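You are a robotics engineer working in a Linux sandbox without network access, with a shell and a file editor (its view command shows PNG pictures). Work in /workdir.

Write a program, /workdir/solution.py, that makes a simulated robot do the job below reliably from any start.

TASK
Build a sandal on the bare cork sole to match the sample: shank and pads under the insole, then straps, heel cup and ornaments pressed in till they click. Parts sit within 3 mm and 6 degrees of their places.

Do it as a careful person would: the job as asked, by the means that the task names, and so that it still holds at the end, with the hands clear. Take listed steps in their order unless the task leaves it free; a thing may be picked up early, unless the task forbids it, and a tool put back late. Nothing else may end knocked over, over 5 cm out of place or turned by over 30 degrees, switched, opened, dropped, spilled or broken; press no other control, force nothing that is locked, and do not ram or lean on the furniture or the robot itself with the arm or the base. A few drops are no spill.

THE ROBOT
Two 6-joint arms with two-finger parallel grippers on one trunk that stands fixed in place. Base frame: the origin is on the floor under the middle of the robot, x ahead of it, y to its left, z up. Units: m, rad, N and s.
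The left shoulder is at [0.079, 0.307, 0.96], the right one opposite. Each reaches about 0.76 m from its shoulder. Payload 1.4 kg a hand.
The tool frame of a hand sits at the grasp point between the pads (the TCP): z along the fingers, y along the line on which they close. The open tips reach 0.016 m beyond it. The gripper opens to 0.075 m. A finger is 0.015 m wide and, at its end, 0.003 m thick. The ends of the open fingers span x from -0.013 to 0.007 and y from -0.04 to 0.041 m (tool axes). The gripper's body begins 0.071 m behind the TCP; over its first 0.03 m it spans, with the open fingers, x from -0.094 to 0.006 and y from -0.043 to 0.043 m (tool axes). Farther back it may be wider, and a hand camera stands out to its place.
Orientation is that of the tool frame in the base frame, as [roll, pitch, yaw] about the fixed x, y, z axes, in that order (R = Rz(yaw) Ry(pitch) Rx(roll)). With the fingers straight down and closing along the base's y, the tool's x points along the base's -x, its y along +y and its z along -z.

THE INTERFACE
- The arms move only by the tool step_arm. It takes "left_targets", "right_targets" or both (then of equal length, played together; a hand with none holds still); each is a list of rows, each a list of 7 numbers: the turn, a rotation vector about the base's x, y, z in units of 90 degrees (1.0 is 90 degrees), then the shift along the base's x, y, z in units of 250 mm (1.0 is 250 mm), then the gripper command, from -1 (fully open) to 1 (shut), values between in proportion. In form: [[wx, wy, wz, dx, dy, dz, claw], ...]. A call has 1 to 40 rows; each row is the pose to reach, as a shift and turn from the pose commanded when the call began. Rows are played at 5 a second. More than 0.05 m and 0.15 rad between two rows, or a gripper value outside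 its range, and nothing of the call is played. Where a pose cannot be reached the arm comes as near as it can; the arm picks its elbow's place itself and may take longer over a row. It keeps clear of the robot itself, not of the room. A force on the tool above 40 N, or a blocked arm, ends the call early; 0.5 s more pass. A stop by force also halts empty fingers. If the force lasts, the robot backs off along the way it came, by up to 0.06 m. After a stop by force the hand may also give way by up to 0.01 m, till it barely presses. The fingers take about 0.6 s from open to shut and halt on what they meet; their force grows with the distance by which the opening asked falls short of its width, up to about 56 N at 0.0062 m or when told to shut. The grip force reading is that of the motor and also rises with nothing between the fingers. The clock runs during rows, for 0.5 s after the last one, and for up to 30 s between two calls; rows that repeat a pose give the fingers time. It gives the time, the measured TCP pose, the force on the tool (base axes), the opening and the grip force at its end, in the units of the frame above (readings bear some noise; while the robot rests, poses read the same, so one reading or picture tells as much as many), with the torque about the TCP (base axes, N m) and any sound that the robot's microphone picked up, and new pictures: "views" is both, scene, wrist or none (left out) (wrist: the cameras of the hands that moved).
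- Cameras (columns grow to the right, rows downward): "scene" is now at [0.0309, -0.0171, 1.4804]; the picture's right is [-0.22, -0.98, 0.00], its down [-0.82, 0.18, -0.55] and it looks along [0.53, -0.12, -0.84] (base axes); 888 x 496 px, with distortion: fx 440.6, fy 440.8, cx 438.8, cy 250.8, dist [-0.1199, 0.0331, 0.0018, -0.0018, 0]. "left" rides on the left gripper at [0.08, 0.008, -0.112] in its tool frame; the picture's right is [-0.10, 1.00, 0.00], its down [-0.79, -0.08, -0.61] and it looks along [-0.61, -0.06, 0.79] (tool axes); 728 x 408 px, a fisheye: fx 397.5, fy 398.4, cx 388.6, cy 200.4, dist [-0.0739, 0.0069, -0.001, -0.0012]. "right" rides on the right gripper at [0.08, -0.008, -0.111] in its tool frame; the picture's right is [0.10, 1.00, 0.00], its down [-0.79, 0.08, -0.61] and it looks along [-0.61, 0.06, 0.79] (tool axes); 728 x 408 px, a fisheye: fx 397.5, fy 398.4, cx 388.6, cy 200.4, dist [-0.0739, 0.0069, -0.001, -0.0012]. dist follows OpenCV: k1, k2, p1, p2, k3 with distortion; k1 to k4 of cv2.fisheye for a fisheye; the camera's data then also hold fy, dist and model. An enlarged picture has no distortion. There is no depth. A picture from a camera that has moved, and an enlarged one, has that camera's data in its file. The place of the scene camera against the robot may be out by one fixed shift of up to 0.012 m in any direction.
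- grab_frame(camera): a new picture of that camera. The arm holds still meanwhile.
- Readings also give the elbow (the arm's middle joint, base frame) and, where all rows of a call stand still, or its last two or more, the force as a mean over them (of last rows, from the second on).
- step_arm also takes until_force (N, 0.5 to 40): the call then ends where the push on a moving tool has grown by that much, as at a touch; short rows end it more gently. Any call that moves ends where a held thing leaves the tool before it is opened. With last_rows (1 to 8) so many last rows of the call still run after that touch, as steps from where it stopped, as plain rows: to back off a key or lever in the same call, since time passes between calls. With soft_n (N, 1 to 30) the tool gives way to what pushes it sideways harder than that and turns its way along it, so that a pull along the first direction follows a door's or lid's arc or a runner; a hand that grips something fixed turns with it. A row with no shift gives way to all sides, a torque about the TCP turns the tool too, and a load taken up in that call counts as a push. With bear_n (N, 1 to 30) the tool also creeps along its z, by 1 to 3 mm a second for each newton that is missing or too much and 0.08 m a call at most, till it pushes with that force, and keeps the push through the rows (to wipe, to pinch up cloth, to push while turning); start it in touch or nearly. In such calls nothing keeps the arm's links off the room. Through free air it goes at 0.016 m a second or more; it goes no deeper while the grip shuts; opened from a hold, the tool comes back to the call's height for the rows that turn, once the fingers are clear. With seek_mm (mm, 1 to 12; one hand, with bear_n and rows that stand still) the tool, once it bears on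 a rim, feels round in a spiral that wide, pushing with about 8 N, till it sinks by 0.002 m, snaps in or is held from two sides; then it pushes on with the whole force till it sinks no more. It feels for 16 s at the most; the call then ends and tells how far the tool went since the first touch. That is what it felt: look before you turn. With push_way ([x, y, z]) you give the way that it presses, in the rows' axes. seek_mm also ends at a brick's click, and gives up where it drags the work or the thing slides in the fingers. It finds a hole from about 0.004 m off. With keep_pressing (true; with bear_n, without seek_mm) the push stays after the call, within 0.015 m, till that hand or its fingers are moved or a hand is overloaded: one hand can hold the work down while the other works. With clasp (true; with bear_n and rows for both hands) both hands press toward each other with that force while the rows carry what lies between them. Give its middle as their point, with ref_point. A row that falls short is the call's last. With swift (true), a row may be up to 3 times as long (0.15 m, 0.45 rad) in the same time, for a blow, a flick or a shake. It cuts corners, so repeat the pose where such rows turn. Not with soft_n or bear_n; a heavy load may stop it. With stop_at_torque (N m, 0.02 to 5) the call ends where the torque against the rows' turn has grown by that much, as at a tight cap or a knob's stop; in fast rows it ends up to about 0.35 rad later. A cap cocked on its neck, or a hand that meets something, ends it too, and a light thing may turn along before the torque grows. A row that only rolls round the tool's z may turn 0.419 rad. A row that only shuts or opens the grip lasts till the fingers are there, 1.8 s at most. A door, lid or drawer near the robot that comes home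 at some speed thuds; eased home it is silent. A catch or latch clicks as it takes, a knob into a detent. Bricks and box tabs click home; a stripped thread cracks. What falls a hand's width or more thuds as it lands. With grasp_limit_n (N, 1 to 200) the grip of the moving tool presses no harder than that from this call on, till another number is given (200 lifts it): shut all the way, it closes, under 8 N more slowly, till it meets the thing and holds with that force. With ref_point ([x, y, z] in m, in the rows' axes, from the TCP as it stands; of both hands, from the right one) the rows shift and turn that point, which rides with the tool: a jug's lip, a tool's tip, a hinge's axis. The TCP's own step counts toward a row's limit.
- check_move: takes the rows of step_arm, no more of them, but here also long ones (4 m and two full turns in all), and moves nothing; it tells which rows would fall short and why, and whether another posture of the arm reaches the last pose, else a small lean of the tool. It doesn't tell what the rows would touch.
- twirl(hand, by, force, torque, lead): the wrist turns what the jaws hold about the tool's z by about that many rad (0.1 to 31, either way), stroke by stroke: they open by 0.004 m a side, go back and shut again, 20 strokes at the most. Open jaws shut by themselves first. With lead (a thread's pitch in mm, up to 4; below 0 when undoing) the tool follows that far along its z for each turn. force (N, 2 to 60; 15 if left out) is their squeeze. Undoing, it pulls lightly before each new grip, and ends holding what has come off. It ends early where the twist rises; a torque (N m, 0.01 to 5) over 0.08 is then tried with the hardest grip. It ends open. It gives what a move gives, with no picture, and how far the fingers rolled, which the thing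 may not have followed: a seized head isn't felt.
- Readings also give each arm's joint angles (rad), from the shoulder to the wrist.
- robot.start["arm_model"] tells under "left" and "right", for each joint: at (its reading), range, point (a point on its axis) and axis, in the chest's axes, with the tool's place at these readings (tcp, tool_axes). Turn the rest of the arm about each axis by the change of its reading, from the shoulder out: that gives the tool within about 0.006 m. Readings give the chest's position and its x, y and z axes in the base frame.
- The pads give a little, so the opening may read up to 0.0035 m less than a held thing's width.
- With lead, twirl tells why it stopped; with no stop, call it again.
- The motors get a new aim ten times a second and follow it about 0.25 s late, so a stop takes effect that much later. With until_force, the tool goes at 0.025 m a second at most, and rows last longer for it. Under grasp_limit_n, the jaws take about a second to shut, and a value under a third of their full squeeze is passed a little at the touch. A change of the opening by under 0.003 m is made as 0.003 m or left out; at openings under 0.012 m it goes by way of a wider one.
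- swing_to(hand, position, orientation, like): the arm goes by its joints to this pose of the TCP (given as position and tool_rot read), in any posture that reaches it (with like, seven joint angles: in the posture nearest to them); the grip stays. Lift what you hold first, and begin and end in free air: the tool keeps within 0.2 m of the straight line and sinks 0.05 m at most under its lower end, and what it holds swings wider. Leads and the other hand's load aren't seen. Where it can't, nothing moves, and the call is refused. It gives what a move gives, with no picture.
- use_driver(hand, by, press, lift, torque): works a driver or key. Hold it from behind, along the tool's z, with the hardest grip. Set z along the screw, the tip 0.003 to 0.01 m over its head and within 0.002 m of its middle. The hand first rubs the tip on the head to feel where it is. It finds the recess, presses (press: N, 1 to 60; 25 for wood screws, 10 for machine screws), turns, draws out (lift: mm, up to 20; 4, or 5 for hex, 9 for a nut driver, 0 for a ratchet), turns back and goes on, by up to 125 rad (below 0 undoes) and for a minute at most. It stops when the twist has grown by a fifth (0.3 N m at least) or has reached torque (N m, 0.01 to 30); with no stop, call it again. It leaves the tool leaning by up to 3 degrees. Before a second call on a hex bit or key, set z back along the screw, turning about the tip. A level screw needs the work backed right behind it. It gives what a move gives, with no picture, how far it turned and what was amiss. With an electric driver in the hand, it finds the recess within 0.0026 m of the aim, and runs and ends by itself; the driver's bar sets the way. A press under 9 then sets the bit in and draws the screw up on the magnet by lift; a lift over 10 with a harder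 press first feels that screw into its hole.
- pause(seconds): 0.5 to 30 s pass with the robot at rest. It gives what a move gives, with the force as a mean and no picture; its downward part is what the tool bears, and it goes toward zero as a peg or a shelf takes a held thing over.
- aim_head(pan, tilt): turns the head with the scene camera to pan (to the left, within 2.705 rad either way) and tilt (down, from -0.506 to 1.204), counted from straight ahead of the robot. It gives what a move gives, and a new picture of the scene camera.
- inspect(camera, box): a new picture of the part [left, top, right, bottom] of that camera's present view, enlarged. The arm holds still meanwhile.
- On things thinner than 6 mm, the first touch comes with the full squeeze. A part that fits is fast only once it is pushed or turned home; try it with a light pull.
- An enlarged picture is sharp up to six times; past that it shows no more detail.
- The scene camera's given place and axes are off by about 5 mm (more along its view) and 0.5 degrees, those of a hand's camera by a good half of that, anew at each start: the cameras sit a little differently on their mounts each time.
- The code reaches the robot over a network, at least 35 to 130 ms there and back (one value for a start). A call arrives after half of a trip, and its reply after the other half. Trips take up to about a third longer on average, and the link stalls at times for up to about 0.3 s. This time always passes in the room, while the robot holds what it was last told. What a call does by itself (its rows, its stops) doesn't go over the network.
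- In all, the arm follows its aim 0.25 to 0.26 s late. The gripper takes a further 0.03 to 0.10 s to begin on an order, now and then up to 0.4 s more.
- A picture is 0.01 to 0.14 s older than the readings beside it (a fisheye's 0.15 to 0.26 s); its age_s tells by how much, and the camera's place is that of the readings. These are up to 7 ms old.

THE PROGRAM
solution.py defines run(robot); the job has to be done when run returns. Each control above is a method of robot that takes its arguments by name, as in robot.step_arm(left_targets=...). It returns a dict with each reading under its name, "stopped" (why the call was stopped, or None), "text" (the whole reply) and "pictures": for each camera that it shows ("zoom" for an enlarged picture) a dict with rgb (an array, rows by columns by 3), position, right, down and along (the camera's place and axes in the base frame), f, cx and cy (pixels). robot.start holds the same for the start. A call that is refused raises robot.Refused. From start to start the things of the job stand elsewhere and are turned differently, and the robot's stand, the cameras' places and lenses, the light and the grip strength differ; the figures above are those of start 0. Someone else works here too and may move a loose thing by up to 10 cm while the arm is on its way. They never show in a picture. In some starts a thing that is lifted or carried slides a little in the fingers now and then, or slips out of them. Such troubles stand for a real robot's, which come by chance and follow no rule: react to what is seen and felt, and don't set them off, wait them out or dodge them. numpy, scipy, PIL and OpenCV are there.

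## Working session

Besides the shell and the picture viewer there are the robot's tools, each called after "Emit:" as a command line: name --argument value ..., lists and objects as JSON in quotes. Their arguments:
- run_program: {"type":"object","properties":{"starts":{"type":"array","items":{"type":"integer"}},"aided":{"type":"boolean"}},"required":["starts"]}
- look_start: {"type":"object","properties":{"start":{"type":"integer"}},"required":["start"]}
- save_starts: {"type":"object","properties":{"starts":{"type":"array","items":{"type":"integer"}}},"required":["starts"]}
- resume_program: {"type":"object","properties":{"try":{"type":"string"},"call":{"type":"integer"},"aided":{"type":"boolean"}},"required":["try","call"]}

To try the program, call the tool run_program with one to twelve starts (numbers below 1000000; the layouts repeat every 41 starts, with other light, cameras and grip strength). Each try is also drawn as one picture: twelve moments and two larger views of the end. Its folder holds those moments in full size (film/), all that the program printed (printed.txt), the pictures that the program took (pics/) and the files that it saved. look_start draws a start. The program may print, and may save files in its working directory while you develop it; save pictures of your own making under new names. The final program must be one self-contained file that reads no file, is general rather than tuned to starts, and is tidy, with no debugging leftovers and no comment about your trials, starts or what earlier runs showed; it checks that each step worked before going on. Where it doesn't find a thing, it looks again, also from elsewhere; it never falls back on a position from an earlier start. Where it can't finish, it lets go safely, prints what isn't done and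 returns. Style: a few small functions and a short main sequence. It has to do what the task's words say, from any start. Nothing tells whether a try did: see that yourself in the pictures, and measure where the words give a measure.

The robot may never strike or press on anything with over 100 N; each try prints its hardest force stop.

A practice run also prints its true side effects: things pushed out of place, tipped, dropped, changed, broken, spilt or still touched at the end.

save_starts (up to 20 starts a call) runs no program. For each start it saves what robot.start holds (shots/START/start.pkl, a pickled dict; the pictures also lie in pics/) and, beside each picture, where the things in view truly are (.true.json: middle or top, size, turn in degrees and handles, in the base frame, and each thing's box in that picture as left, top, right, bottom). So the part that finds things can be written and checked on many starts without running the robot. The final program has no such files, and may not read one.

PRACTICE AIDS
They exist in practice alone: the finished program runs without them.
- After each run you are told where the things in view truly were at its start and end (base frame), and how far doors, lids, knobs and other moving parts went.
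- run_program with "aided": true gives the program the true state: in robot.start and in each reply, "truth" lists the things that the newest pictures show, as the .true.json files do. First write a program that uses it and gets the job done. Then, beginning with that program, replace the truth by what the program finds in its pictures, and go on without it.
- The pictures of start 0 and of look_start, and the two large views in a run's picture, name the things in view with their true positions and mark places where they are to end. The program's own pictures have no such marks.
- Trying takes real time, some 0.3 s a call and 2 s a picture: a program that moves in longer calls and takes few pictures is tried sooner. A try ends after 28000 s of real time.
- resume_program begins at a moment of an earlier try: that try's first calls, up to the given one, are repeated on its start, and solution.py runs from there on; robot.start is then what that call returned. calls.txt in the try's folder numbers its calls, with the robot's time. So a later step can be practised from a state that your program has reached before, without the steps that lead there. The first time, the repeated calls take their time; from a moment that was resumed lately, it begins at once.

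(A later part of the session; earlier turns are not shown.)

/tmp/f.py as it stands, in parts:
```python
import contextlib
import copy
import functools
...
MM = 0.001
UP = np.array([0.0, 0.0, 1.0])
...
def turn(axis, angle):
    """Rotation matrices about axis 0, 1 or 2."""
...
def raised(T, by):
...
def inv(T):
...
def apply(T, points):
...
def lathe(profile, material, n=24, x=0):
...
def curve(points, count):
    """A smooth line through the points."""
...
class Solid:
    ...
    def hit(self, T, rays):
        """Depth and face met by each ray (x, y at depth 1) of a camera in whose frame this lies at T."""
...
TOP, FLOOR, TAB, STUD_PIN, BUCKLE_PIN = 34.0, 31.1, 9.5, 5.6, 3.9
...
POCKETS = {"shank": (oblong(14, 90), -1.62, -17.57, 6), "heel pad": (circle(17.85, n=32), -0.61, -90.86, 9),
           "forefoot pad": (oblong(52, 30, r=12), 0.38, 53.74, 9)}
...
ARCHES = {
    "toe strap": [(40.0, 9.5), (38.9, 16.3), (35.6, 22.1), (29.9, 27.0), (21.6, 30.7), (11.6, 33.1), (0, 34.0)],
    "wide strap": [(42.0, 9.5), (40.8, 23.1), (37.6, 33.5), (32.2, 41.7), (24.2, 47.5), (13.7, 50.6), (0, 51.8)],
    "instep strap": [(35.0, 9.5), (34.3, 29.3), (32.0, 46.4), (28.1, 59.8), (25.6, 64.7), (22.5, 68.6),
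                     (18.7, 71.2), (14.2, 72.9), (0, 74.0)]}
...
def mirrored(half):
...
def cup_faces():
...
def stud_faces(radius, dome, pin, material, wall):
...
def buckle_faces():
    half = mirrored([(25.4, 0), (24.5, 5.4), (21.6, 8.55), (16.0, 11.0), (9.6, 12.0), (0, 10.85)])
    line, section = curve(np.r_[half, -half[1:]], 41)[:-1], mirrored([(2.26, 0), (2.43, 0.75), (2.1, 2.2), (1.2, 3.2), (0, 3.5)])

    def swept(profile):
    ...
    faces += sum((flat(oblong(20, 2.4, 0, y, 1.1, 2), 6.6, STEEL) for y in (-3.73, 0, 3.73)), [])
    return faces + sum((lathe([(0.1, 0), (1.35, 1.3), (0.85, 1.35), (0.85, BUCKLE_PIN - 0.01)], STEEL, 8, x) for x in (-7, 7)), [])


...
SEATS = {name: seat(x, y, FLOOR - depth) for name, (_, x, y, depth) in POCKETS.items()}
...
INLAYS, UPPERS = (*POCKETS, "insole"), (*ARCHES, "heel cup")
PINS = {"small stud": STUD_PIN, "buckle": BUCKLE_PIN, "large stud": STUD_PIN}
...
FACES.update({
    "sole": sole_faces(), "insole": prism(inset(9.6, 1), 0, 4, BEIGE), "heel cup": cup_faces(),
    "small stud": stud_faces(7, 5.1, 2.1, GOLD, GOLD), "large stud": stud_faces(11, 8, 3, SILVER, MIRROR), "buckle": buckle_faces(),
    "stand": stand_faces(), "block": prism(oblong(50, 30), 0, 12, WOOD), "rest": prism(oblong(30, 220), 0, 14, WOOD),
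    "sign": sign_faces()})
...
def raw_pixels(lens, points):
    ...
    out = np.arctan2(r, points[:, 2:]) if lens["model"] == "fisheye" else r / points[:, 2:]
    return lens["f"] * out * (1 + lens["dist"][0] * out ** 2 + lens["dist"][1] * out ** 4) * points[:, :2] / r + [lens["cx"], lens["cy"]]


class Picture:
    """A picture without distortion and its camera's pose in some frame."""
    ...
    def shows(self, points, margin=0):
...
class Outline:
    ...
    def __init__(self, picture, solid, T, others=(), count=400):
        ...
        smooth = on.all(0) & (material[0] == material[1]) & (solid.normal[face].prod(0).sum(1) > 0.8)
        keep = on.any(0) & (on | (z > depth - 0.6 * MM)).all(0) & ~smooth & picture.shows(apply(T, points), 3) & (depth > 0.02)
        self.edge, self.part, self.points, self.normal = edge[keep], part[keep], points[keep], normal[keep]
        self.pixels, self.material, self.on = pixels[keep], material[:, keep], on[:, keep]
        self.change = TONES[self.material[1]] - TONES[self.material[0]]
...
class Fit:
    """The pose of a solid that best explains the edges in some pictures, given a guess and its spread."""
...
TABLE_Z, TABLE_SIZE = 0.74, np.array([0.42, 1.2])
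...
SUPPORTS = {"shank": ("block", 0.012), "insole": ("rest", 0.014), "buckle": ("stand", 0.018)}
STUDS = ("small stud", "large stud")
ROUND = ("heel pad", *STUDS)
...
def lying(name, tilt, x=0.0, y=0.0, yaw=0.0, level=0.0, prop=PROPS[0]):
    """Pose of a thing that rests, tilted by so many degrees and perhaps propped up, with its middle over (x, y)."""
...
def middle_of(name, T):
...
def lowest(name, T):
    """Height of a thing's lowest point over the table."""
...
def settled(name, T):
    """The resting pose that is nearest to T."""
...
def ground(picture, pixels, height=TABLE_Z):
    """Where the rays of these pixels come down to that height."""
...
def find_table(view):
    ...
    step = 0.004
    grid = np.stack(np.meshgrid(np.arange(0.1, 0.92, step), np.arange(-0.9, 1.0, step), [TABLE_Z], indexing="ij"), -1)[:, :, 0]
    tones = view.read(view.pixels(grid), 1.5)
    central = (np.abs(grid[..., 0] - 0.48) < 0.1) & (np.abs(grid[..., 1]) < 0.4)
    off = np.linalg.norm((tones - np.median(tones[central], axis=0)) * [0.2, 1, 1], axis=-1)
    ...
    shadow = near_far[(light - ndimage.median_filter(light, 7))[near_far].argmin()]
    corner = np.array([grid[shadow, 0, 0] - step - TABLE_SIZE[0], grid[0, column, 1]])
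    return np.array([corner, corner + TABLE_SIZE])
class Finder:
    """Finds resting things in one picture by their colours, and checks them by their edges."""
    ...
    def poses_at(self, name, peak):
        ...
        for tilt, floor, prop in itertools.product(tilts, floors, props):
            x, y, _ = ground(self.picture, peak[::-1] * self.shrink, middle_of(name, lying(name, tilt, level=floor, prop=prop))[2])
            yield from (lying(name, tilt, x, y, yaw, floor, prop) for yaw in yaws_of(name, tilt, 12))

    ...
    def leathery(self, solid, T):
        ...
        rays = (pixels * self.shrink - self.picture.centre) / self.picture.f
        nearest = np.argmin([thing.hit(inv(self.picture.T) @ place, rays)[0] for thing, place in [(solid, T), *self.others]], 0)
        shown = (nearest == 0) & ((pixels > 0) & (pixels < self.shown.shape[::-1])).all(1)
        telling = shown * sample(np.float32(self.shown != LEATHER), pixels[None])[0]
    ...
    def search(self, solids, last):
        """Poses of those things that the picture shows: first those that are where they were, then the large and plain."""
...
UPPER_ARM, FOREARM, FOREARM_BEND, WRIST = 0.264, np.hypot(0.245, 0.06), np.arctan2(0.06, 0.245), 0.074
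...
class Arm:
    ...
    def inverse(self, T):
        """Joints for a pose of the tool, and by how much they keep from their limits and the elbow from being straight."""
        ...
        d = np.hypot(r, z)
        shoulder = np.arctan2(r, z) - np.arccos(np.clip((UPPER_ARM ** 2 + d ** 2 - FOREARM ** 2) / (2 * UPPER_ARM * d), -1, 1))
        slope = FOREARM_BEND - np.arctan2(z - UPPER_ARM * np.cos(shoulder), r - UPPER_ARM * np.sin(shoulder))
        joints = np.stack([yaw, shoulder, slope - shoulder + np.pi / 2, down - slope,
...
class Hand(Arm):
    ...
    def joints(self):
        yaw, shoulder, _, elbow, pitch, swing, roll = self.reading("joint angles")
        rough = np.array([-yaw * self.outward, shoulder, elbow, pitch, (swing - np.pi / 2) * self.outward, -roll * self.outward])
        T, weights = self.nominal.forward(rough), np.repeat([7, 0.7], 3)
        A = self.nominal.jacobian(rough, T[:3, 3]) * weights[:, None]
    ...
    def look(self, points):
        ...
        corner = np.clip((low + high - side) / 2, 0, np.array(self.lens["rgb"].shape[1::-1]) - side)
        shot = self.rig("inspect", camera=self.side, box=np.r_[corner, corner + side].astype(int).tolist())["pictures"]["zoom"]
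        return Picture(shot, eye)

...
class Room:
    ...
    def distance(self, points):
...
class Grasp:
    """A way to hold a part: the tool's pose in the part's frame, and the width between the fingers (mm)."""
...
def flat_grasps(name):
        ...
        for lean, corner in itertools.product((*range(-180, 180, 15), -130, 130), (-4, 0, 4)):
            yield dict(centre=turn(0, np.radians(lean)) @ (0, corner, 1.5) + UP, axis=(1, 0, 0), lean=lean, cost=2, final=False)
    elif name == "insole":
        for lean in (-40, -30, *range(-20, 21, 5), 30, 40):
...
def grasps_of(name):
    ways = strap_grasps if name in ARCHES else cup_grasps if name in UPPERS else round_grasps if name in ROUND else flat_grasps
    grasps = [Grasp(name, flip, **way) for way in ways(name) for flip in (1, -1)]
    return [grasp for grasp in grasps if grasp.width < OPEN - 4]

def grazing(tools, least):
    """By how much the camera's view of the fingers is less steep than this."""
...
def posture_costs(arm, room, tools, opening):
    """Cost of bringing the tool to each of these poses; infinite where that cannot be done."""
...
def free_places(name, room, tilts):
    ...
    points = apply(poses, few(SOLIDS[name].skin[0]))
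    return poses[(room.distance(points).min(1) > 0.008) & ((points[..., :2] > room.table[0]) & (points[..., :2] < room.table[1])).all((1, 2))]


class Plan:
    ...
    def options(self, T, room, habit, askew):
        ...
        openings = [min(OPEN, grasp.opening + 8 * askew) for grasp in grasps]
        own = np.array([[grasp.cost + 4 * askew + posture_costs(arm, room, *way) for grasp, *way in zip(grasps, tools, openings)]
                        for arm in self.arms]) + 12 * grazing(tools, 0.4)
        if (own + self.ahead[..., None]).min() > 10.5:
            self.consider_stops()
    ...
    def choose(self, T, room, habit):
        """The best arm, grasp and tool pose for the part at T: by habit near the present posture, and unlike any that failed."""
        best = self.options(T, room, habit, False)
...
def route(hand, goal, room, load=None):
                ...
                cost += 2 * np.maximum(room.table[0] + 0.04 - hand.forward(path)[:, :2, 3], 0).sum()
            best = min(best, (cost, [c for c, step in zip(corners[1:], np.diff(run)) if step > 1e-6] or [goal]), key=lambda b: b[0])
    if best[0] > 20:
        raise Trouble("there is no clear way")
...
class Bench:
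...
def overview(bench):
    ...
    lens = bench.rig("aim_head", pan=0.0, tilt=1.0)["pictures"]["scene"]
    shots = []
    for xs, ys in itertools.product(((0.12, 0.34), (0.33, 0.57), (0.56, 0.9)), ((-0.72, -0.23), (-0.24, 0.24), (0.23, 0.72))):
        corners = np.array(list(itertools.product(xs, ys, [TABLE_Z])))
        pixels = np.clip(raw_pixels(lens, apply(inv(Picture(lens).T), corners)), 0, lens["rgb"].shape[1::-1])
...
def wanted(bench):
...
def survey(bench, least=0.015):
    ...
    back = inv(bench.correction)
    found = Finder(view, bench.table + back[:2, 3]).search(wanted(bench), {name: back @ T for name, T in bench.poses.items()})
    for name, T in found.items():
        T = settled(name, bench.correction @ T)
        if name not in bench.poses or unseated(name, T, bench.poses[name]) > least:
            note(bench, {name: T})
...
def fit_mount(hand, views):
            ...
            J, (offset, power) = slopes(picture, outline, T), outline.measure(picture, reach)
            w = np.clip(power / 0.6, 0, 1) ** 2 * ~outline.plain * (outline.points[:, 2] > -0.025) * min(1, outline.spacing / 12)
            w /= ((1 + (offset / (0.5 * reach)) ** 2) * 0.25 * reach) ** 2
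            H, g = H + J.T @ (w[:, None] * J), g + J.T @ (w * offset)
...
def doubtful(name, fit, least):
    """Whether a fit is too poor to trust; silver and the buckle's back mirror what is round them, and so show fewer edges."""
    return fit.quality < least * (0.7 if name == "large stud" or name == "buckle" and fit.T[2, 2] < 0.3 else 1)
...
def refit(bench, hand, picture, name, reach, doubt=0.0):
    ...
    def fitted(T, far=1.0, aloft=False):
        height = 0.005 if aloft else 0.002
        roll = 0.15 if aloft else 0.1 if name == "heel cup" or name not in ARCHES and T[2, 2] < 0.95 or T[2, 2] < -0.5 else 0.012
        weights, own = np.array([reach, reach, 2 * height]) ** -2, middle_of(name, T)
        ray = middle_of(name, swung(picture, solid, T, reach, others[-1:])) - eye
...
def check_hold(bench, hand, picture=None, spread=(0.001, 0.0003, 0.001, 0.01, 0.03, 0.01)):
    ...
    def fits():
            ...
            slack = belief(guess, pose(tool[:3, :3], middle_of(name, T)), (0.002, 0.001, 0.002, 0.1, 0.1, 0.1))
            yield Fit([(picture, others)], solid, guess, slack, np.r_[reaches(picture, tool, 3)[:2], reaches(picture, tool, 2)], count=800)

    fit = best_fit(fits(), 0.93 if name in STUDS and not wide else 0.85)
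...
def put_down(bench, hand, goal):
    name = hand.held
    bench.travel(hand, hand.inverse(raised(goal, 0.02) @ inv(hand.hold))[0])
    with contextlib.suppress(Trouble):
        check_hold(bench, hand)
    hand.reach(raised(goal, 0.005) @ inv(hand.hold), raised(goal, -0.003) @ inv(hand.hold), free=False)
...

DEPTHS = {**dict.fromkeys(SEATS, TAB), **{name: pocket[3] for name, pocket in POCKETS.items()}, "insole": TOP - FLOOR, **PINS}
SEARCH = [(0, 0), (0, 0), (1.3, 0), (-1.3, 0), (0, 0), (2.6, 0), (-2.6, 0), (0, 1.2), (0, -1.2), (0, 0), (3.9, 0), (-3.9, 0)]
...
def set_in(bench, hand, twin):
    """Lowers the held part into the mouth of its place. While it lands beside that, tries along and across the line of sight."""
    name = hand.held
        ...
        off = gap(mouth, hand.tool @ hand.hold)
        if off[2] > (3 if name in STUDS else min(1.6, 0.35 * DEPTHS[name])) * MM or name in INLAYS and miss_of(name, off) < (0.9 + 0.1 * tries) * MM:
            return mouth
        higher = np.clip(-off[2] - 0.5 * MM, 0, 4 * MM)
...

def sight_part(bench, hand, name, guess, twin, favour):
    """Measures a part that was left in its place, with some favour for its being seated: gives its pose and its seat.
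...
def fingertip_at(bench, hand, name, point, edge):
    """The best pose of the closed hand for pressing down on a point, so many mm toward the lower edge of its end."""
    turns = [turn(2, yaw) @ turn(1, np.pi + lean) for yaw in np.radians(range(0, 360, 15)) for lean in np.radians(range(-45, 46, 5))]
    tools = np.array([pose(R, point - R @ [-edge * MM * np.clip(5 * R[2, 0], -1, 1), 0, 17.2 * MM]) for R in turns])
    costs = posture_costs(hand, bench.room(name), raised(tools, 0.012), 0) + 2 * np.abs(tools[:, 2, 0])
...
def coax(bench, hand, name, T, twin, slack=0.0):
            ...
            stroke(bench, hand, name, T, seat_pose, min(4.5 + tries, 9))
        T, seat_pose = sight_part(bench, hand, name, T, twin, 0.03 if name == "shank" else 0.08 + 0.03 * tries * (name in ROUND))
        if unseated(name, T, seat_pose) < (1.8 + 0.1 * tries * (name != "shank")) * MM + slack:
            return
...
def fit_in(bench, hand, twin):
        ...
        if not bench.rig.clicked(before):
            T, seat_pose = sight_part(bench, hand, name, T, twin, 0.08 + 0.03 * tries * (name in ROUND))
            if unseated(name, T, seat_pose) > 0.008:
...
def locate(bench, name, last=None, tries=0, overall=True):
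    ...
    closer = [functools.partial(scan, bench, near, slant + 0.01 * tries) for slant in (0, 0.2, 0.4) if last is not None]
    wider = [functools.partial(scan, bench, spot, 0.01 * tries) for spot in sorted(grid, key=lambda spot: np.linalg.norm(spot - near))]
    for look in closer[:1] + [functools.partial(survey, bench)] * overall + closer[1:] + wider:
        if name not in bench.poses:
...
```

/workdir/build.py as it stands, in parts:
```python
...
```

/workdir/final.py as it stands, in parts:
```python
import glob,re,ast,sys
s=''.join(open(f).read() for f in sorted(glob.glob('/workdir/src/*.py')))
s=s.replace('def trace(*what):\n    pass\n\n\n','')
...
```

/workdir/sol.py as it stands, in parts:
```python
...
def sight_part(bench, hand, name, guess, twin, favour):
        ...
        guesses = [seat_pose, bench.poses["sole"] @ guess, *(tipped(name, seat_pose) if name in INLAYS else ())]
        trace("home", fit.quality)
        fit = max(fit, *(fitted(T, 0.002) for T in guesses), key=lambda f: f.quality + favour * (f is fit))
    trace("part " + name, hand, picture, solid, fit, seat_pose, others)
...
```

```bash
cd /workdir; cat > /tmp/e.py <<'EOF'
import sys; sys.path.insert(0,'/workdir')
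from ed import *
sub('10','import contextlib\n','''"""Builds a sandal: shank, pads and insole are laid into the sole, then straps, heel cup and ornaments are pressed in.

All things are found by fitting their known shapes to the pictures. Each part is measured again in the fingers, in one
picture with its seat; an inlay is done when it is seen to lie in its hollow, any other part when it is heard to click.
"""
import contextlib
''')
sub('20','''    line, section = curve(np.r_[half, -half[1:]], 41)[:-1], mirrored([(2.26, 0), (2.43, 0.75), (2.1, 2.2), (1.2, 3.2), (0, 3.5)])
''','''    line = curve(np.r_[half, -half[1:]], 41)[:-1]
    section = mirrored([(2.26, 0), (2.43, 0.75), (2.1, 2.2), (1.2, 3.2), (0, 3.5)])
''')
sub('20','''    return faces + sum((lathe([(0.1, 0), (1.35, 1.3), (0.85, 1.35), (0.85, BUCKLE_PIN - 0.01)], STEEL, 8, x) for x in (-7, 7)), [])
''','''    pin = [(0.1, 0), (1.35, 1.3), (0.85, 1.35), (0.85, BUCKLE_PIN - 0.01)]
    return faces + lathe(pin, STEEL, 8, -7) + lathe(pin, STEEL, 8, 7)
''')
sub('20','''"heel cup": cup_faces(),
    "small stud": stud_faces(7, 5.1, 2.1, GOLD, GOLD), "large stud": stud_faces(11, 8, 3, SILVER, MIRROR), "buckle": buckle_faces(),
''','''"heel cup": cup_faces(), "buckle": buckle_faces(),
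    "small stud": stud_faces(7, 5.1, 2.1, GOLD, GOLD), "large stud": stud_faces(11, 8, 3, SILVER, MIRROR),
''')
sub('30','''    return lens["f"] * out * (1 + lens["dist"][0] * out ** 2 + lens["dist"][1] * out ** 4) * points[:, :2] / r + [lens["cx"], lens["cy"]]
''','''    out = out * (1 + lens["dist"][0] * out ** 2 + lens["dist"][1] * out ** 4)
    return lens["f"] * out * points[:, :2] / r + [lens["cx"], lens["cy"]]
''')
sub('30','''        keep = on.any(0) & (on | (z > depth - 0.6 * MM)).all(0) & ~smooth & picture.shows(apply(T, points), 3) & (depth > 0.02)
''','''        keep = on.any(0) & (on | (z > depth - 0.6 * MM)).all(0) & ~smooth
        keep &= picture.shows(apply(T, points), 3) & (depth > 0.02)
''')
sub('40','''    grid = np.stack(np.meshgrid(np.arange(0.1, 0.92, step), np.arange(-0.9, 1.0, step), [TABLE_Z], indexing="ij"), -1)[:, :, 0]
''','''    x, y = np.meshgrid(np.arange(0.1, 0.92, step), np.arange(-0.9, 1.0, step), indexing="ij")
    grid = np.dstack([x, y, np.full(x.shape, TABLE_Z)])
''')
sub('40','''(np.abs(grid[..., 0] - 0.48) < 0.1) & (np.abs(grid[..., 1]) < 0.4)''','''(np.abs(x - 0.48) < 0.1) & (np.abs(y) < 0.4)''')
sub('40','''[grid[shadow, 0, 0] - step - TABLE_SIZE[0], grid[0, column, 1]]''','''[x[shadow, 0] - step - TABLE_SIZE[0], y[0, column]]''')
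sub('40','''            x, y, _ = ground(self.picture, peak[::-1] * self.shrink, middle_of(name, lying(name, tilt, level=floor, prop=prop))[2])
''','''            height = middle_of(name, lying(name, tilt, level=floor, prop=prop))[2]
            x, y, _ = ground(self.picture, peak[::-1] * self.shrink, height)
''')
sub('40','''        nearest = np.argmin([thing.hit(inv(self.picture.T) @ place, rays)[0] for thing, place in [(solid, T), *self.others]], 0)
        shown = (nearest == 0) &''','''        depths = [thing.hit(inv(self.picture.T) @ place, rays)[0] for thing, place in [(solid, T), *self.others]]
        shown = (np.argmin(depths, 0) == 0) &''')
sub('50','''        shoulder = np.arctan2(r, z) - np.arccos(np.clip((UPPER_ARM ** 2 + d ** 2 - FOREARM ** 2) / (2 * UPPER_ARM * d), -1, 1))
''','''        cosine = (UPPER_ARM ** 2 + d ** 2 - FOREARM ** 2) / (2 * UPPER_ARM * d)
        shoulder = np.arctan2(r, z) - np.arccos(np.clip(cosine, -1, 1))
''')
sub('50','''        rough = np.array([-yaw * self.outward, shoulder, elbow, pitch, (swing - np.pi / 2) * self.outward, -roll * self.outward])
''','''        yaw, swing, roll = self.outward * np.array([-yaw, swing - np.pi / 2, -roll])
        rough = np.array([yaw, shoulder, elbow, pitch, swing, roll])
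''')
sub('50','''        shot = self.rig("inspect", camera=self.side, box=np.r_[corner, corner + side].astype(int).tolist())["pictures"]["zoom"]
        return Picture(shot, eye)''','''        box = np.r_[corner, corner + side].astype(int).tolist()
        return Picture(self.rig("inspect", camera=self.side, box=box)["pictures"]["zoom"], eye)''')
sub('60','''            yield dict(centre=turn(0, np.radians(lean)) @ (0, corner, 1.5) + UP, axis=(1, 0, 0), lean=lean, cost=2, final=False)
''','''            centre = turn(0, np.radians(lean)) @ (0, corner, 1.5) + UP
            yield dict(centre=centre, axis=(1, 0, 0), lean=lean, cost=2, final=False)
''')
sub('60','''    ways = strap_grasps if name in ARCHES else cup_grasps if name in UPPERS else round_grasps if name in ROUND else flat_grasps
    grasps = [Grasp(name, flip, **way) for way in ways(name) for flip in (1, -1)]
''','''    kinds = {**dict.fromkeys(ARCHES, strap_grasps), **dict.fromkeys(ROUND, round_grasps), "heel cup": cup_grasps}
    grasps = [Grasp(name, flip, **way) for way in kinds.get(name, flat_grasps)(name) for flip in (1, -1)]
''')
sub('60','''    return poses[(room.distance(points).min(1) > 0.008) & ((points[..., :2] > room.table[0]) & (points[..., :2] < room.table[1])).all((1, 2))]
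''','''    on_table = ((points[..., :2] > room.table[0]) & (points[..., :2] < room.table[1])).all((1, 2))
    return poses[on_table & (room.distance(points).min(1) > 0.008)]
''')
sub('60','''        own = np.array([[grasp.cost + 4 * askew + posture_costs(arm, room, *way) for grasp, *way in zip(grasps, tools, openings)]
                        for arm in self.arms]) + 12 * grazing(tools, 0.4)
''','''        own = np.array([[grasp.cost + posture_costs(arm, room, *way) for grasp, *way in zip(grasps, tools, openings)]
                        for arm in self.arms]) + 12 * grazing(tools, 0.4) + 4 * askew
''')
sub('60','''The best arm, grasp and tool pose for the part at T: by habit near the present posture, and unlike any that failed.''','''The best arm, grasp and tool pose for the part at T: by habit near the present posture, unlike failed ones.''')
sub('60','''            best = min(best, (cost, [c for c, step in zip(corners[1:], np.diff(run)) if step > 1e-6] or [goal]), key=lambda b: b[0])
''','''            if cost < best[0]:
                best = cost, list(corners[1:][np.diff(run) > 1e-6]) or [goal]
''')
sub('70','''    shots = []
    for xs, ys in itertools.product(((0.12, 0.34), (0.33, 0.57), (0.56, 0.9)), ((-0.72, -0.23), (-0.24, 0.24), (0.23, 0.72))):
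''','''    shots, rows, columns = [], ((0.12, 0.34), (0.33, 0.57), (0.56, 0.9)), ((-0.72, -0.23), (-0.24, 0.24), (0.23, 0.72))
    for xs, ys in itertools.product(rows, columns):
''')
sub('70','''    found = Finder(view, bench.table + back[:2, 3]).search(wanted(bench), {name: back @ T for name, T in bench.poses.items()})
    for name, T in found.items():
        T = settled(name, bench.correction @ T)
''','''    last = {name: back @ T for name, T in bench.poses.items()}
    for name, T in Finder(view, bench.table + back[:2, 3]).search(wanted(bench), last).items():
        T = settled(name, bench.correction @ T)
        if name in SUPPORTS and name not in bench.strayed:
            T = raised(T, SUPPORTS[name][1] - lowest(name, T))
''')
sub('70','''            w = np.clip(power / 0.6, 0, 1) ** 2 * ~outline.plain * (outline.points[:, 2] > -0.025) * min(1, outline.spacing / 12)
''','''            telling = ~outline.plain & (outline.points[:, 2] > -0.025)
            w = np.clip(power / 0.6, 0, 1) ** 2 * telling * min(1, outline.spacing / 12)
''')
sub('70','''silver and the buckle's back mirror what is round them, and so show fewer edges.''','''silver and the buckle's back are mirrors, and so show fewer edges.''')
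sub('70','''        height = 0.005 if aloft else 0.002
        roll = 0.15 if aloft else 0.1 if name == "heel cup" or name not in ARCHES and T[2, 2] < 0.95 or T[2, 2] < -0.5 else 0.012
''','''        rocks = name == "heel cup" or T[2, 2] < (-0.5 if name in ARCHES else 0.95)
        height, roll = (0.005, 0.15) if aloft else (0.002, 0.1 if rocks else 0.012)
''')
sub('80','''            yield Fit([(picture, others)], solid, guess, slack, np.r_[reaches(picture, tool, 3)[:2], reaches(picture, tool, 2)], count=800)
''','''            steps = np.r_[reaches(picture, tool, 3)[:2], reaches(picture, tool, 2)]
            yield Fit([(picture, others)], solid, guess, slack, steps, count=800)
''')
sub('85','''DEPTHS = {**dict.fromkeys(SEATS, TAB), **{name: pocket[3] for name, pocket in POCKETS.items()}, "insole": TOP - FLOOR, **PINS}''',
'''DEPTHS = {**{name: pocket[3] for name, pocket in POCKETS.items()}, "insole": TOP - FLOOR,
          **dict.fromkeys(UPPERS, TAB), **PINS}''')
sub('85','''Lowers the held part into the mouth of its place. While it lands beside that, tries along and across the line of sight.''','''Lowers the held part into the mouth of its place; after a miss, tries along and across the line of sight.''')
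sub('85','''    name = hand.held
    bench.travel(hand, hand.inverse(raised(mouth_of(hand, bench.poses["sole"] @ SEATS[name] @ twin), 0.012) @ inv(hand.hold))[0])
''','''    name = hand.held
    mouth = mouth_of(hand, bench.poses["sole"] @ SEATS[name] @ twin)
    bench.travel(hand, hand.inverse(raised(mouth, 0.012) @ inv(hand.hold))[0])
''')
sub('85','''        if off[2] > (3 if name in STUDS else min(1.6, 0.35 * DEPTHS[name])) * MM or name in INLAYS and miss_of(name, off) < (0.9 + 0.1 * tries) * MM:
''','''        sunk = off[2] > (3 if name in STUDS else min(1.6, 0.35 * DEPTHS[name])) * MM
        if sunk or name in INLAYS and miss_of(name, off) < (0.9 + 0.1 * tries) * MM:
''')
sub('85','''    turns = [turn(2, yaw) @ turn(1, np.pi + lean) for yaw in np.radians(range(0, 360, 15)) for lean in np.radians(range(-45, 46, 5))]
''','''    yaws, leans = np.radians(range(0, 360, 15)), np.radians(range(-45, 46, 5))
    turns = [turn(2, yaw) @ turn(1, np.pi + lean) for yaw in yaws for lean in leans]
''')
sub('85','''        T, seat_pose = sight_part(bench, hand, name, T, twin, 0.03 if name == "shank" else 0.08 + 0.03 * tries * (name in ROUND))
''','''        T, seat_pose = sight_part(bench, hand, name, T, twin, tries)
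''')
sub('85','''sight_part(bench, hand, name, T, twin, 0.08 + 0.03 * tries * (name in ROUND))''','''sight_part(bench, hand, name, T, twin, tries)''')
sub('85','''def sight_part(bench, hand, name, guess, twin, favour):''','''def sight_part(bench, hand, name, guess, twin, tries):''')
sub('85','''        trace("home", fit.quality)
''','''        favour = 0.03 if name == "shank" else 0.08 + 0.03 * tries * (name in ROUND)
        trace("home", fit.quality)
''')
sub('90','''    wider = [functools.partial(scan, bench, spot, 0.01 * tries) for spot in sorted(grid, key=lambda spot: np.linalg.norm(spot - near))]
''','''    grid.sort(key=lambda spot: np.linalg.norm(spot - near))
    wider = [functools.partial(scan, bench, spot, 0.01 * tries) for spot in grid]
''')
EOF
python3 /tmp/e.py && python3 build.py && python3 final.py /tmp/f.py && awk 'length>124 {print FNR": "length": "$0}' /tmp/f.py | cut -c1-170; cd dev; timeout 550 python3 tsurvey.py 084; cd ..; ./full.sh
```

```text
2226 lines
408: 125: FINGER_RINGS = [(16, 4.2, -3.8, 0.1, 1.8), (15.5, 6, -5.4, 0.1, 2.7), (2, 6, -17.7, 0.1, 5.2), (-11.4, 6.1, -29.9, 0.9, 7.6),
1198: 125:         yield dict(centre=(line[i, 0], side * (edge - (edge / 2 - 3 if slant > 30 else 9)), z), lean=side * slant, wall=True,
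1234: 125:             yield dict(centre=(0, y, 1), axis=turn(1, np.radians(slope))[:, 0], lean=lean, cost=abs(slope) / 10, final=False)
1461: 125:         sunk = {name: shift(0, 0, -0.002 if name in ("block", "rest", "stand") else 0) @ T for name, T in self.poses.items()}
1864: 125: SEARCH = [(0, 0), (0, 0), (1.3, 0), (-1.3, 0), (0, 0), (2.6, 0), (-2.6, 0), (0, 1.2), (0, -1.2), (0, 0), (3.9, 0), (-3.9, 0)]
2141: 125:     """Coaxes an inlay that was seen at T into its hollow, if it is no farther than this from there; tells whether it did."""
084_start134 ['-large stud']
8 runs
```

Emit:
run_program --starts '[139,141,142,143,144,145,146,147]' --aided true

```text
start 139: the program ran to its end; ended at 1161 s after 597 calls; force stops 0; side effects: none; picture: runs/085_start139/film.png
truly, at the start (base frame, m): cork sole middle [0.35, 0.057, 0.757], turned 176.0 degrees; shoe shank middle [0.482, 0.245, 0.755], turned -163.0 degrees; heel pad middle [0.194, 0.158, 0.744], turned -179.0 degrees; forefoot pad middle [0.434, 0.426, 0.744], turned -85.0 degrees; leather insole middle [0.259, 0.328, 0.756], turned -171.0 degrees; heel cup middle [0.36, -0.152, 0.763], turned 23.0 degrees; toe strap middle [0.232, 0.035, 0.749], turned 139.0 degrees; wide strap middle [0.266, -0.393, 0.757], turned -81.0 degrees; instep strap middle [0.195, -0.344, 0.753], turned -84.0 degrees; small dome stud middle [0.496, -0.129, 0.747], turned -62.0 degrees; sandal buckle middle [0.386, -0.236, 0.762], turned -175.0 degrees; large dome stud middle [0.357, -0.331, 0.747], turned -62.0 degrees; insole rest middle [0.26, 0.329, 0.747], turned -81.0 degrees; shank block middle [0.482, 0.245, 0.746], turned -73.0 degrees; finished sandal middle [0.496, 0.052, 0.795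], turned -178.0 degrees; ornament stand middle [0.348, -0.239, 0.749], turned -85.0 degrees
truly, at the end (base frame, m): cork sole middle [0.352, 0.056, 0.757], turned 174.0 degrees; shoe shank middle [0.355, 0.072, 0.768], turned 174.0 degrees; heel pad middle [0.361, 0.145, 0.766], turned 82.0 degrees; forefoot pad middle [0.345, 0.003, 0.766], turned 174.0 degrees; leather insole middle [0.352, 0.055, 0.773], turned 174.0 degrees; heel cup middle [0.363, 0.155, 0.793], turned 174.0 degrees; toe strap middle [0.341, -0.018, 0.782], turned 174.0 degrees; wide strap middle [0.35, 0.026, 0.791], turned -6.0 degrees; instep strap middle [0.356, 0.077, 0.802], turned 174.0 degrees; small dome stud middle [0.341, -0.018, 0.802], turned -51.0 degrees; sandal buckle middle [0.35, 0.026, 0.818], turned 174.0 degrees; large dome stud middle [0.356, 0.077, 0.842], turned -173.0 degrees; insole rest middle [0.26, 0.329, 0.747], turned -81.0 degrees; vacuum flask middle [0.3, -0.72, 1.086], turned 0.0 degrees; ornament stand middle [0.348, -0.239, 0.749], turned -85.0 degrees

start 141: the program ran to its end; ended at 1244 s after 620 calls; force stops 0; side effects: none; picture: runs/085_start141/film.png
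truly, at the start (base frame, m): cork sole middle [0.372, 0.012, 0.757], turned 179.0 degrees; shoe shank middle [0.328, 0.264, 0.755], turned -163.0 degrees; heel pad middle [0.452, 0.263, 0.744], turned -66.0 degrees; forefoot pad middle [0.469, 0.341, 0.744], turned 95.0 degrees; leather insole middle [0.235, 0.177, 0.756], turned 179.0 degrees; heel cup middle [0.386, -0.223, 0.763], turned 81.0 degrees; toe strap middle [0.264, -0.084, 0.749], turned 147.0 degrees; wide strap middle [0.289, -0.206, 0.757], turned -53.0 degrees; instep strap middle [0.238, -0.377, 0.753], turned -105.0 degrees; small dome stud middle [0.427, -0.171, 0.747], turned 174.0 degrees; sandal buckle middle [0.51, -0.32, 0.762], turned 172.0 degrees; large dome stud middle [0.425, -0.369, 0.747], turned -108.0 degrees; insole rest middle [0.236, 0.178, 0.747], turned -91.0 degrees; shank block middle [0.328, 0.264, 0.746], turned -73.0 degrees; sample sign middle [0.54, -0.205, 0.765], turned -90.0 degrees; ornament stand middle [0.473, -0.315, 0.749], turned -98.0 degrees
truly, at the end (base frame, m): cork sole middle [0.371, 0.012, 0.757], turned -180.0 degrees; shoe shank middle [0.372, 0.029, 0.768], turned -180.0 degrees; heel pad middle [0.371, 0.102, 0.766], turned 97.0 degrees; forefoot pad middle [0.372, -0.043, 0.766], turned 1.0 degrees; leather insole middle [0.372, 0.011, 0.773], turned -180.0 degrees; heel cup middle [0.371, 0.111, 0.793], turned -179.0 degrees; toe strap middle [0.37, -0.062, 0.782], turned 0.0 degrees; wide strap middle [0.373, -0.018, 0.791], turned 0.0 degrees; instep strap middle [0.373, 0.034, 0.802], turned -180.0 degrees; small dome stud middle [0.37, -0.062, 0.802], turned -141.0 degrees; sandal buckle middle [0.373, -0.018, 0.818], turned -180.0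 degrees; large dome stud middle [0.373, 0.034, 0.842], turned -30.0 degrees; shank block middle [0.328, 0.265, 0.746], turned -73.0 degrees; insole rest middle [0.236, 0.178, 0.747], turned -91.0 degrees

start 142: the program ran to its end; ended at 1157 s after 564 calls; force stops 0; side effects: none; picture: runs/085_start142/film.png
truly, at the start (base frame, m): cork sole middle [0.398, 0.105, 0.757], turned 0.0 degrees; shoe shank middle [0.414, 0.352, 0.755], turned -153.0 degrees; heel pad middle [0.253, 0.241, 0.744], turned -35.0 degrees; forefoot pad middle [0.59, 0.414, 0.744], turned -117.0 degrees; leather insole middle [0.312, 0.418, 0.756], turned 176.0 degrees; heel cup middle [0.453, -0.118, 0.763], turned -99.0 degrees; toe strap middle [0.271, 0.127, 0.749], turned -67.0 degrees; wide strap middle [0.322, -0.106, 0.757], turned 60.0 degrees; instep strap middle [0.493, -0.361, 0.753], turned -140.0 degrees; small dome stud middle [0.279, 0.043, 0.747], turned 62.0 degrees; sandal buckle middle [0.462, -0.221, 0.762], turned 169.0 degrees; large dome stud middle [0.486, -0.015, 0.747], turned 125.0 degrees; shank block middle [0.414, 0.352, 0.746], turned -63.0 degrees; insole rest middle [0.312, 0.42, 0.747], turned -94.0 degrees; finished sandal middle [0.523, 0.194, 0.795], turned -175.0 degrees; ornament stand middle [0.425, -0.213, 0.749], turned -101.0 degrees
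truly, at the end (base frame, m): cork sole middle [0.399, 0.106, 0.757], turned 0.0 degrees; shoe shank middle [0.398, 0.088, 0.768], turned -180.0 degrees; heel pad middle [0.398, 0.016, 0.766], turned 72.0 degrees; forefoot pad middle [0.399, 0.159, 0.766], turned 0.0 degrees; leather insole middle [0.399, 0.105, 0.773], turned 0.0 degrees; heel cup middle [0.398, 0.006, 0.793], turned 0.0 degrees; toe strap middle [0.401, 0.179, 0.782], turned 1.0 degrees; wide strap middle [0.397, 0.135, 0.791], turned 0.0 degrees; instep strap middle [0.397, 0.083, 0.802], turned -180.0 degrees; small dome stud middle [0.401, 0.179, 0.802], turned -177.0 degrees; sandal buckle middle [0.397, 0.135, 0.818], turned 1.0 degrees; large dome stud middle [0.397, 0.083, 0.842], turned -100.0 degrees; vacuum flask middle [0.35, -0.67, 1.086], turned 0.0 degrees; insole rest middle [0.312, 0.42, 0.747], turned -94.0 degrees; shank block middle [0.414, 0.352, 0.746], turned -63.0 degrees
forefoot pad: it slipped out of the fingers
forefoot pad: something is in the way of the fingers
toe strap: the arm is held up

start 143: the program ran to its end; ended at 1854 s after 828 calls; force stops 0; side effects: none; picture: runs/085_start143/film.png
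truly, at the start (base frame, m): cork sole middle [0.543, 0.009, 0.757], turned 174.0 degrees; shoe shank middle [0.556, 0.259, 0.755], turned -155.0 degrees; heel pad middle [0.616, 0.507, 0.744], turned -57.0 degrees; forefoot pad middle [0.394, 0.148, 0.744], turned 153.0 degrees; leather insole middle [0.387, 0.324, 0.756], turned -175.0 degrees; heel cup middle [0.457, -0.38, 0.763], turned -123.0 degrees; toe strap middle [0.397, -0.003, 0.749], turned 127.0 degrees; wide strap middle [0.407, -0.265, 0.757], turned -19.0 degrees; instep strap middle [0.62, -0.321, 0.753], turned -157.0 degrees; small dome stud middle [0.383, -0.166, 0.747], turned -109.0 degrees; sandal buckle middle [0.589, -0.201, 0.762], turned 179.0 degrees; large dome stud middle [0.44, 0.047, 0.747], turned 172.0 degrees; insole rest middle [0.387, 0.325, 0.747], turned -85.0 degrees; ornament stand middle [0.552, -0.2, 0.749], turned -91.0 degrees; shank block middle [0.556, 0.259, 0.746], turned -65.0 degrees; finished sandal middle [0.675, 0.058, 0.795], turned 179.0 degrees
truly, at the end (base frame, m): cork sole middle [0.54, 0.009, 0.757], turned 175.0 degrees; shoe shank middle [0.543, 0.026, 0.768], turned 174.0 degrees; heel pad middle [0.549, 0.099, 0.766], turned -94.0 degrees; forefoot pad middle [0.534, -0.044, 0.766], turned 174.0 degrees; leather insole middle [0.541, 0.009, 0.773], turned 175.0 degrees; heel cup middle [0.55, 0.108, 0.793], turned 175.0 degrees; toe strap middle [0.531, -0.064, 0.782], turned -5.0 degrees; wide strap middle [0.539, -0.021, 0.791], turned -5.0 degrees; instep strap middle [0.544, 0.031, 0.802], turned 174.0 degrees; small dome stud middle [0.531, -0.064, 0.802], turned 171.0 degrees; sandal buckle middle [0.539, -0.021, 0.818], turned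 174.0 degrees; large dome stud middle [0.544, 0.031, 0.842], turned -85.0 degrees; insole rest middle [0.387, 0.325, 0.747], turned -85.0 degrees; vacuum flask middle [0.45, -0.72, 1.086], turned 0.0 degrees
insole: the insole cannot be lined up
insole: the insole is not held as it should be
heel cup: the heel cup is not where it was
large stud: the large stud is not where it was
large stud: the large stud is not where it was
large stud: the large stud is not where it was
large stud: the large stud is not where it was
large stud: the large stud is not where it was
large stud: the large stud is not where it was
large stud: the large stud is not where it was
large stud: the large stud is not where it was
large stud: the large stud is not where it was
large stud: the hand does not get to the large stud
large stud: no hand can get at the large stud
large stud: the large stud is not where it was

start 144: the program ran to its end; ended at 1096 s after 530 calls; force stops 0; side effects: none; picture: runs/085_start144/film.png
truly, at the start (base frame, m): cork sole middle [0.383, 0.057, 0.757], turned 180.0 degrees; shoe shank middle [0.366, 0.269, 0.755], turned 180.0 degrees; heel pad middle [0.418, 0.409, 0.744], turned 145.0 degrees; forefoot pad middle [0.475, 0.297, 0.744], turned -35.0 degrees; leather insole middle [0.254, 0.245, 0.756], turned -170.0 degrees; heel cup middle [0.501, -0.41, 0.763], turned 151.0 degrees; toe strap middle [0.347, -0.122, 0.749], turned 22.0 degrees; wide strap middle [0.271, -0.252, 0.757], turned 69.0 degrees; instep strap middle [0.25, -0.003, 0.753], turned 71.0 degrees; small dome stud middle [0.426, -0.401, 0.747], turned 177.0 degrees; sandal buckle middle [0.472, -0.325, 0.762], turned 180.0 degrees; large dome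 stud middle [0.447, -0.277, 0.747], turned 180.0 degrees; insole rest middle [0.254, 0.246, 0.747], turned -80.0 degrees; shank block middle [0.366, 0.269, 0.746], turned -90.0 degrees; finished sandal middle [0.509, 0.021, 0.795], turned -178.0 degrees; ornament stand middle [0.435, -0.325, 0.749], turned -90.0 degrees
truly, at the end (base frame, m): cork sole middle [0.383, 0.058, 0.757], turned 180.0 degrees; shoe shank middle [0.385, 0.075, 0.768], turned 180.0 degrees; heel pad middle [0.384, 0.148, 0.766], turned -33.0 degrees; forefoot pad middle [0.382, 0.004, 0.766], turned 0.0 degrees; leather insole middle [0.383, 0.057, 0.773], turned 180.0 degrees; heel cup middle [0.384, 0.157, 0.793], turned 180.0 degrees; toe strap middle [0.38, -0.016, 0.782], turned 0.0 degrees; wide strap middle [0.384, 0.028, 0.791], turned 180.0 degrees; instep strap middle [0.385, 0.08, 0.802], turned 0.0 degrees; small dome stud middle [0.38, -0.016, 0.802], turned -94.0 degrees; sandal buckle middle [0.384, 0.028, 0.818], turned 180.0 degrees; large dome stud middle [0.385, 0.08, 0.842], turned -104.0 degrees; insole rest middle [0.254, 0.246, 0.747], turned -80.0 degrees; vacuum flask middle [0.3, -0.77, 1.086], turned 0.0 degrees; shank block middle [0.366, 0.269, 0.746], turned -90.0 degrees; ornament stand middle [0.435, -0.325, 0.749], turned -90.0 degrees

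start 145: the program ran to its end; ended at 1056 s after 531 calls; force stops 0; side effects: none; picture: runs/085_start145/film.png
truly, at the start (base frame, m): cork sole middle [0.476, -0.041, 0.757], turned -179.0 degrees; shoe shank middle [0.475, 0.174, 0.755], turned 179.0 degrees; heel pad middle [0.624, 0.209, 0.744], turned -51.0 degrees; forefoot pad middle [0.533, 0.343, 0.744], turned 133.0 degrees; leather insole middle [0.365, 0.264, 0.756], turned -175.0 degrees; heel cup middle [0.38, -0.149, 0.763], turned 86.0 degrees; toe strap middle [0.522, -0.46, 0.749], turned -1.0 degrees; wide strap middle [0.338, 0.011, 0.757], turned -147.0 degrees; instep strap middle [0.375, -0.334, 0.753], turned -124.0 degrees; small dome stud middle [0.32, -0.134, 0.747], turned -16.0 degrees; sandal buckle middle [0.572, -0.375, 0.762], turned 180.0 degrees; large dome stud middle [0.516, -0.323, 0.747], turned -89.0 degrees; insole rest middle [0.366, 0.266, 0.747], turned -85.0 degrees; shank block middle [0.475, 0.174, 0.746], turned -91.0 degrees; ornament stand middle [0.535, -0.375, 0.749], turned -90.0 degrees; sample sign middle [0.64, -0.255, 0.765], turned -90.0 degrees
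truly, at the end (base frame, m): cork sole middle [0.476, -0.041, 0.757], turned -179.0 degrees; shoe shank middle [0.478, -0.023, 0.768], turned -179.0 degrees; heel pad middle [0.475, 0.05, 0.766], turned -95.0 degrees; forefoot pad middle [0.476, -0.095, 0.766], turned -180.0 degrees; leather insole middle [0.475, -0.041, 0.773], turned -179.0 degrees; heel cup middle [0.475, 0.059, 0.793], turned -180.0 degrees; toe strap middle [0.474, -0.115, 0.782], turned 1.0 degrees; wide strap middle [0.478, -0.071, 0.791], turned 1.0 degrees; instep strap middle [0.477, -0.019, 0.802], turned -180.0 degrees; small dome stud middle [0.474, -0.115, 0.802], turned -105.0 degrees; sandal buckle middle [0.478, -0.071, 0.818], turned -179.0 degrees; large dome stud middle [0.477, -0.019, 0.842], turned -14.0 degrees; insole rest middle [0.366, 0.266, 0.747], turned -85.0 degrees

start 146: the program ran to its end; ended at 967 s after 489 calls; force stops 0; side effects: none; picture: runs/085_start146/film.png
truly, at the start (base frame, m): cork sole middle [0.419, -0.086, 0.757], turned 180.0 degrees; shoe shank middle [0.408, 0.267, 0.755], turned -149.0 degrees; heel pad middle [0.578, 0.152, 0.744], turned 167.0 degrees; forefoot pad middle [0.467, 0.155, 0.744], turned -175.0 degrees; leather insole middle [0.302, 0.192, 0.756], turned 175.0 degrees; heel cup middle [0.281, -0.267, 0.763], turned 167.0 degrees; toe strap middle [0.307, -0.054, 0.749], turned -172.0 degrees; wide strap middle [0.297, -0.184, 0.757], turned -23.0 degrees; instep strap middle [0.292, -0.383, 0.753], turned -33.0 degrees; small dome stud middle [0.525, -0.416, 0.747], turned 3.0 degrees; sandal buckle middle [0.565, -0.354, 0.762], turned 175.0 degrees; large dome stud middle [0.384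, -0.348, 0.747], turned -102.0 degrees; insole rest middle [0.303, 0.193, 0.747], turned -95.0 degrees; ornament stand middle [0.527, -0.351, 0.749], turned -95.0 degrees; shank block middle [0.408, 0.267, 0.746], turned -59.0 degrees; sample sign middle [0.59, -0.255, 0.765], turned -90.0 degrees
truly, at the end (base frame, m): cork sole middle [0.419, -0.086, 0.757], turned 179.0 degrees; shoe shank middle [0.42, -0.069, 0.768], turned 179.0 degrees; heel pad middle [0.421, 0.004, 0.766], turned 153.0 degrees; leather insole middle [0.419, -0.087, 0.773], turned 180.0 degrees; heel cup middle [0.42, 0.013, 0.793], turned 179.0 degrees; toe strap middle [0.415, -0.16, 0.782], turned -1.0 degrees; wide strap middle [0.42, -0.116, 0.791], turned -1.0 degrees; instep strap middle [0.421, -0.064, 0.802], turned -1.0 degrees; small dome stud middle [0.415, -0.16, 0.802], turned 20.0 degrees; sandal buckle middle [0.42, -0.116, 0.818], turned 179.0 degrees; large dome stud middle [0.421, -0.064, 0.842], turned -104.0 degrees; insole rest middle [0.303, 0.193, 0.747], turned -95.0 degrees; shank block middle [0.408, 0.267, 0.746], turned -59.0 degrees

start 147: the program ran to its end; ended at 1273 s after 620 calls; force stops 0; side effects: none; picture: runs/085_start147/film.png
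truly, at the start (base frame, m): cork sole middle [0.467, -0.037, 0.757], turned -179.0 degrees; shoe shank middle [0.49, 0.174, 0.755], turned -173.0 degrees; heel pad middle [0.615, 0.291, 0.744], turned -12.0 degrees; forefoot pad middle [0.629, 0.217, 0.744], turned 41.0 degrees; leather insole middle [0.352, 0.301, 0.756], turned -172.0 degrees; heel cup middle [0.621, -0.473, 0.763], turned 108.0 degrees; toe strap middle [0.471, -0.295, 0.749], turned -148.0 degrees; wide strap middle [0.332, -0.164, 0.757], turned -85.0 degrees; instep strap middle [0.348, -0.453, 0.753], turned -48.0 degrees; small dome stud middle [0.547, -0.239, 0.747], turned -121.0 degrees; sandal buckle middle [0.572, -0.375, 0.762], turned 180.0 degrees; large dome stud middle [0.556, -0.479, 0.747], turned -87.0 degrees; shank block middle [0.49, 0.174, 0.746], turned -83.0 degrees; insole rest middle [0.353, 0.302, 0.747], turned -82.0 degrees; ornament stand middle [0.535, -0.375, 0.749], turned -90.0 degrees; finished sandal middle [0.603, 0.007, 0.795], turned 180.0 degrees
truly, at the end (base frame, m): cork sole middle [0.464, -0.036, 0.757], turned -177.0 degrees; shoe shank middle [0.465, -0.019, 0.768], turned -177.0 degrees; forefoot pad middle [0.466, -0.09, 0.766], turned 2.0 degrees; leather insole middle [0.465, -0.037, 0.773], turned -177.0 degrees; heel cup middle [0.46, 0.063, 0.793], turned -178.0 degrees; toe strap middle [0.465, -0.11, 0.782], turned -177.0 degrees; wide strap middle [0.467, -0.066, 0.791], turned -178.0 degrees; instep strap middle [0.465, -0.014, 0.802], turned 2.0 degrees; small dome stud middle [0.465, -0.11, 0.802], turned -102.0 degrees; sandal buckle middle [0.467, -0.066, 0.818], turned -178.0 degrees; large dome stud middle [0.465, -0.014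, 0.842], turned -55.0 degrees; insole rest middle [0.353, 0.302, 0.747], turned -82.0 degrees
```

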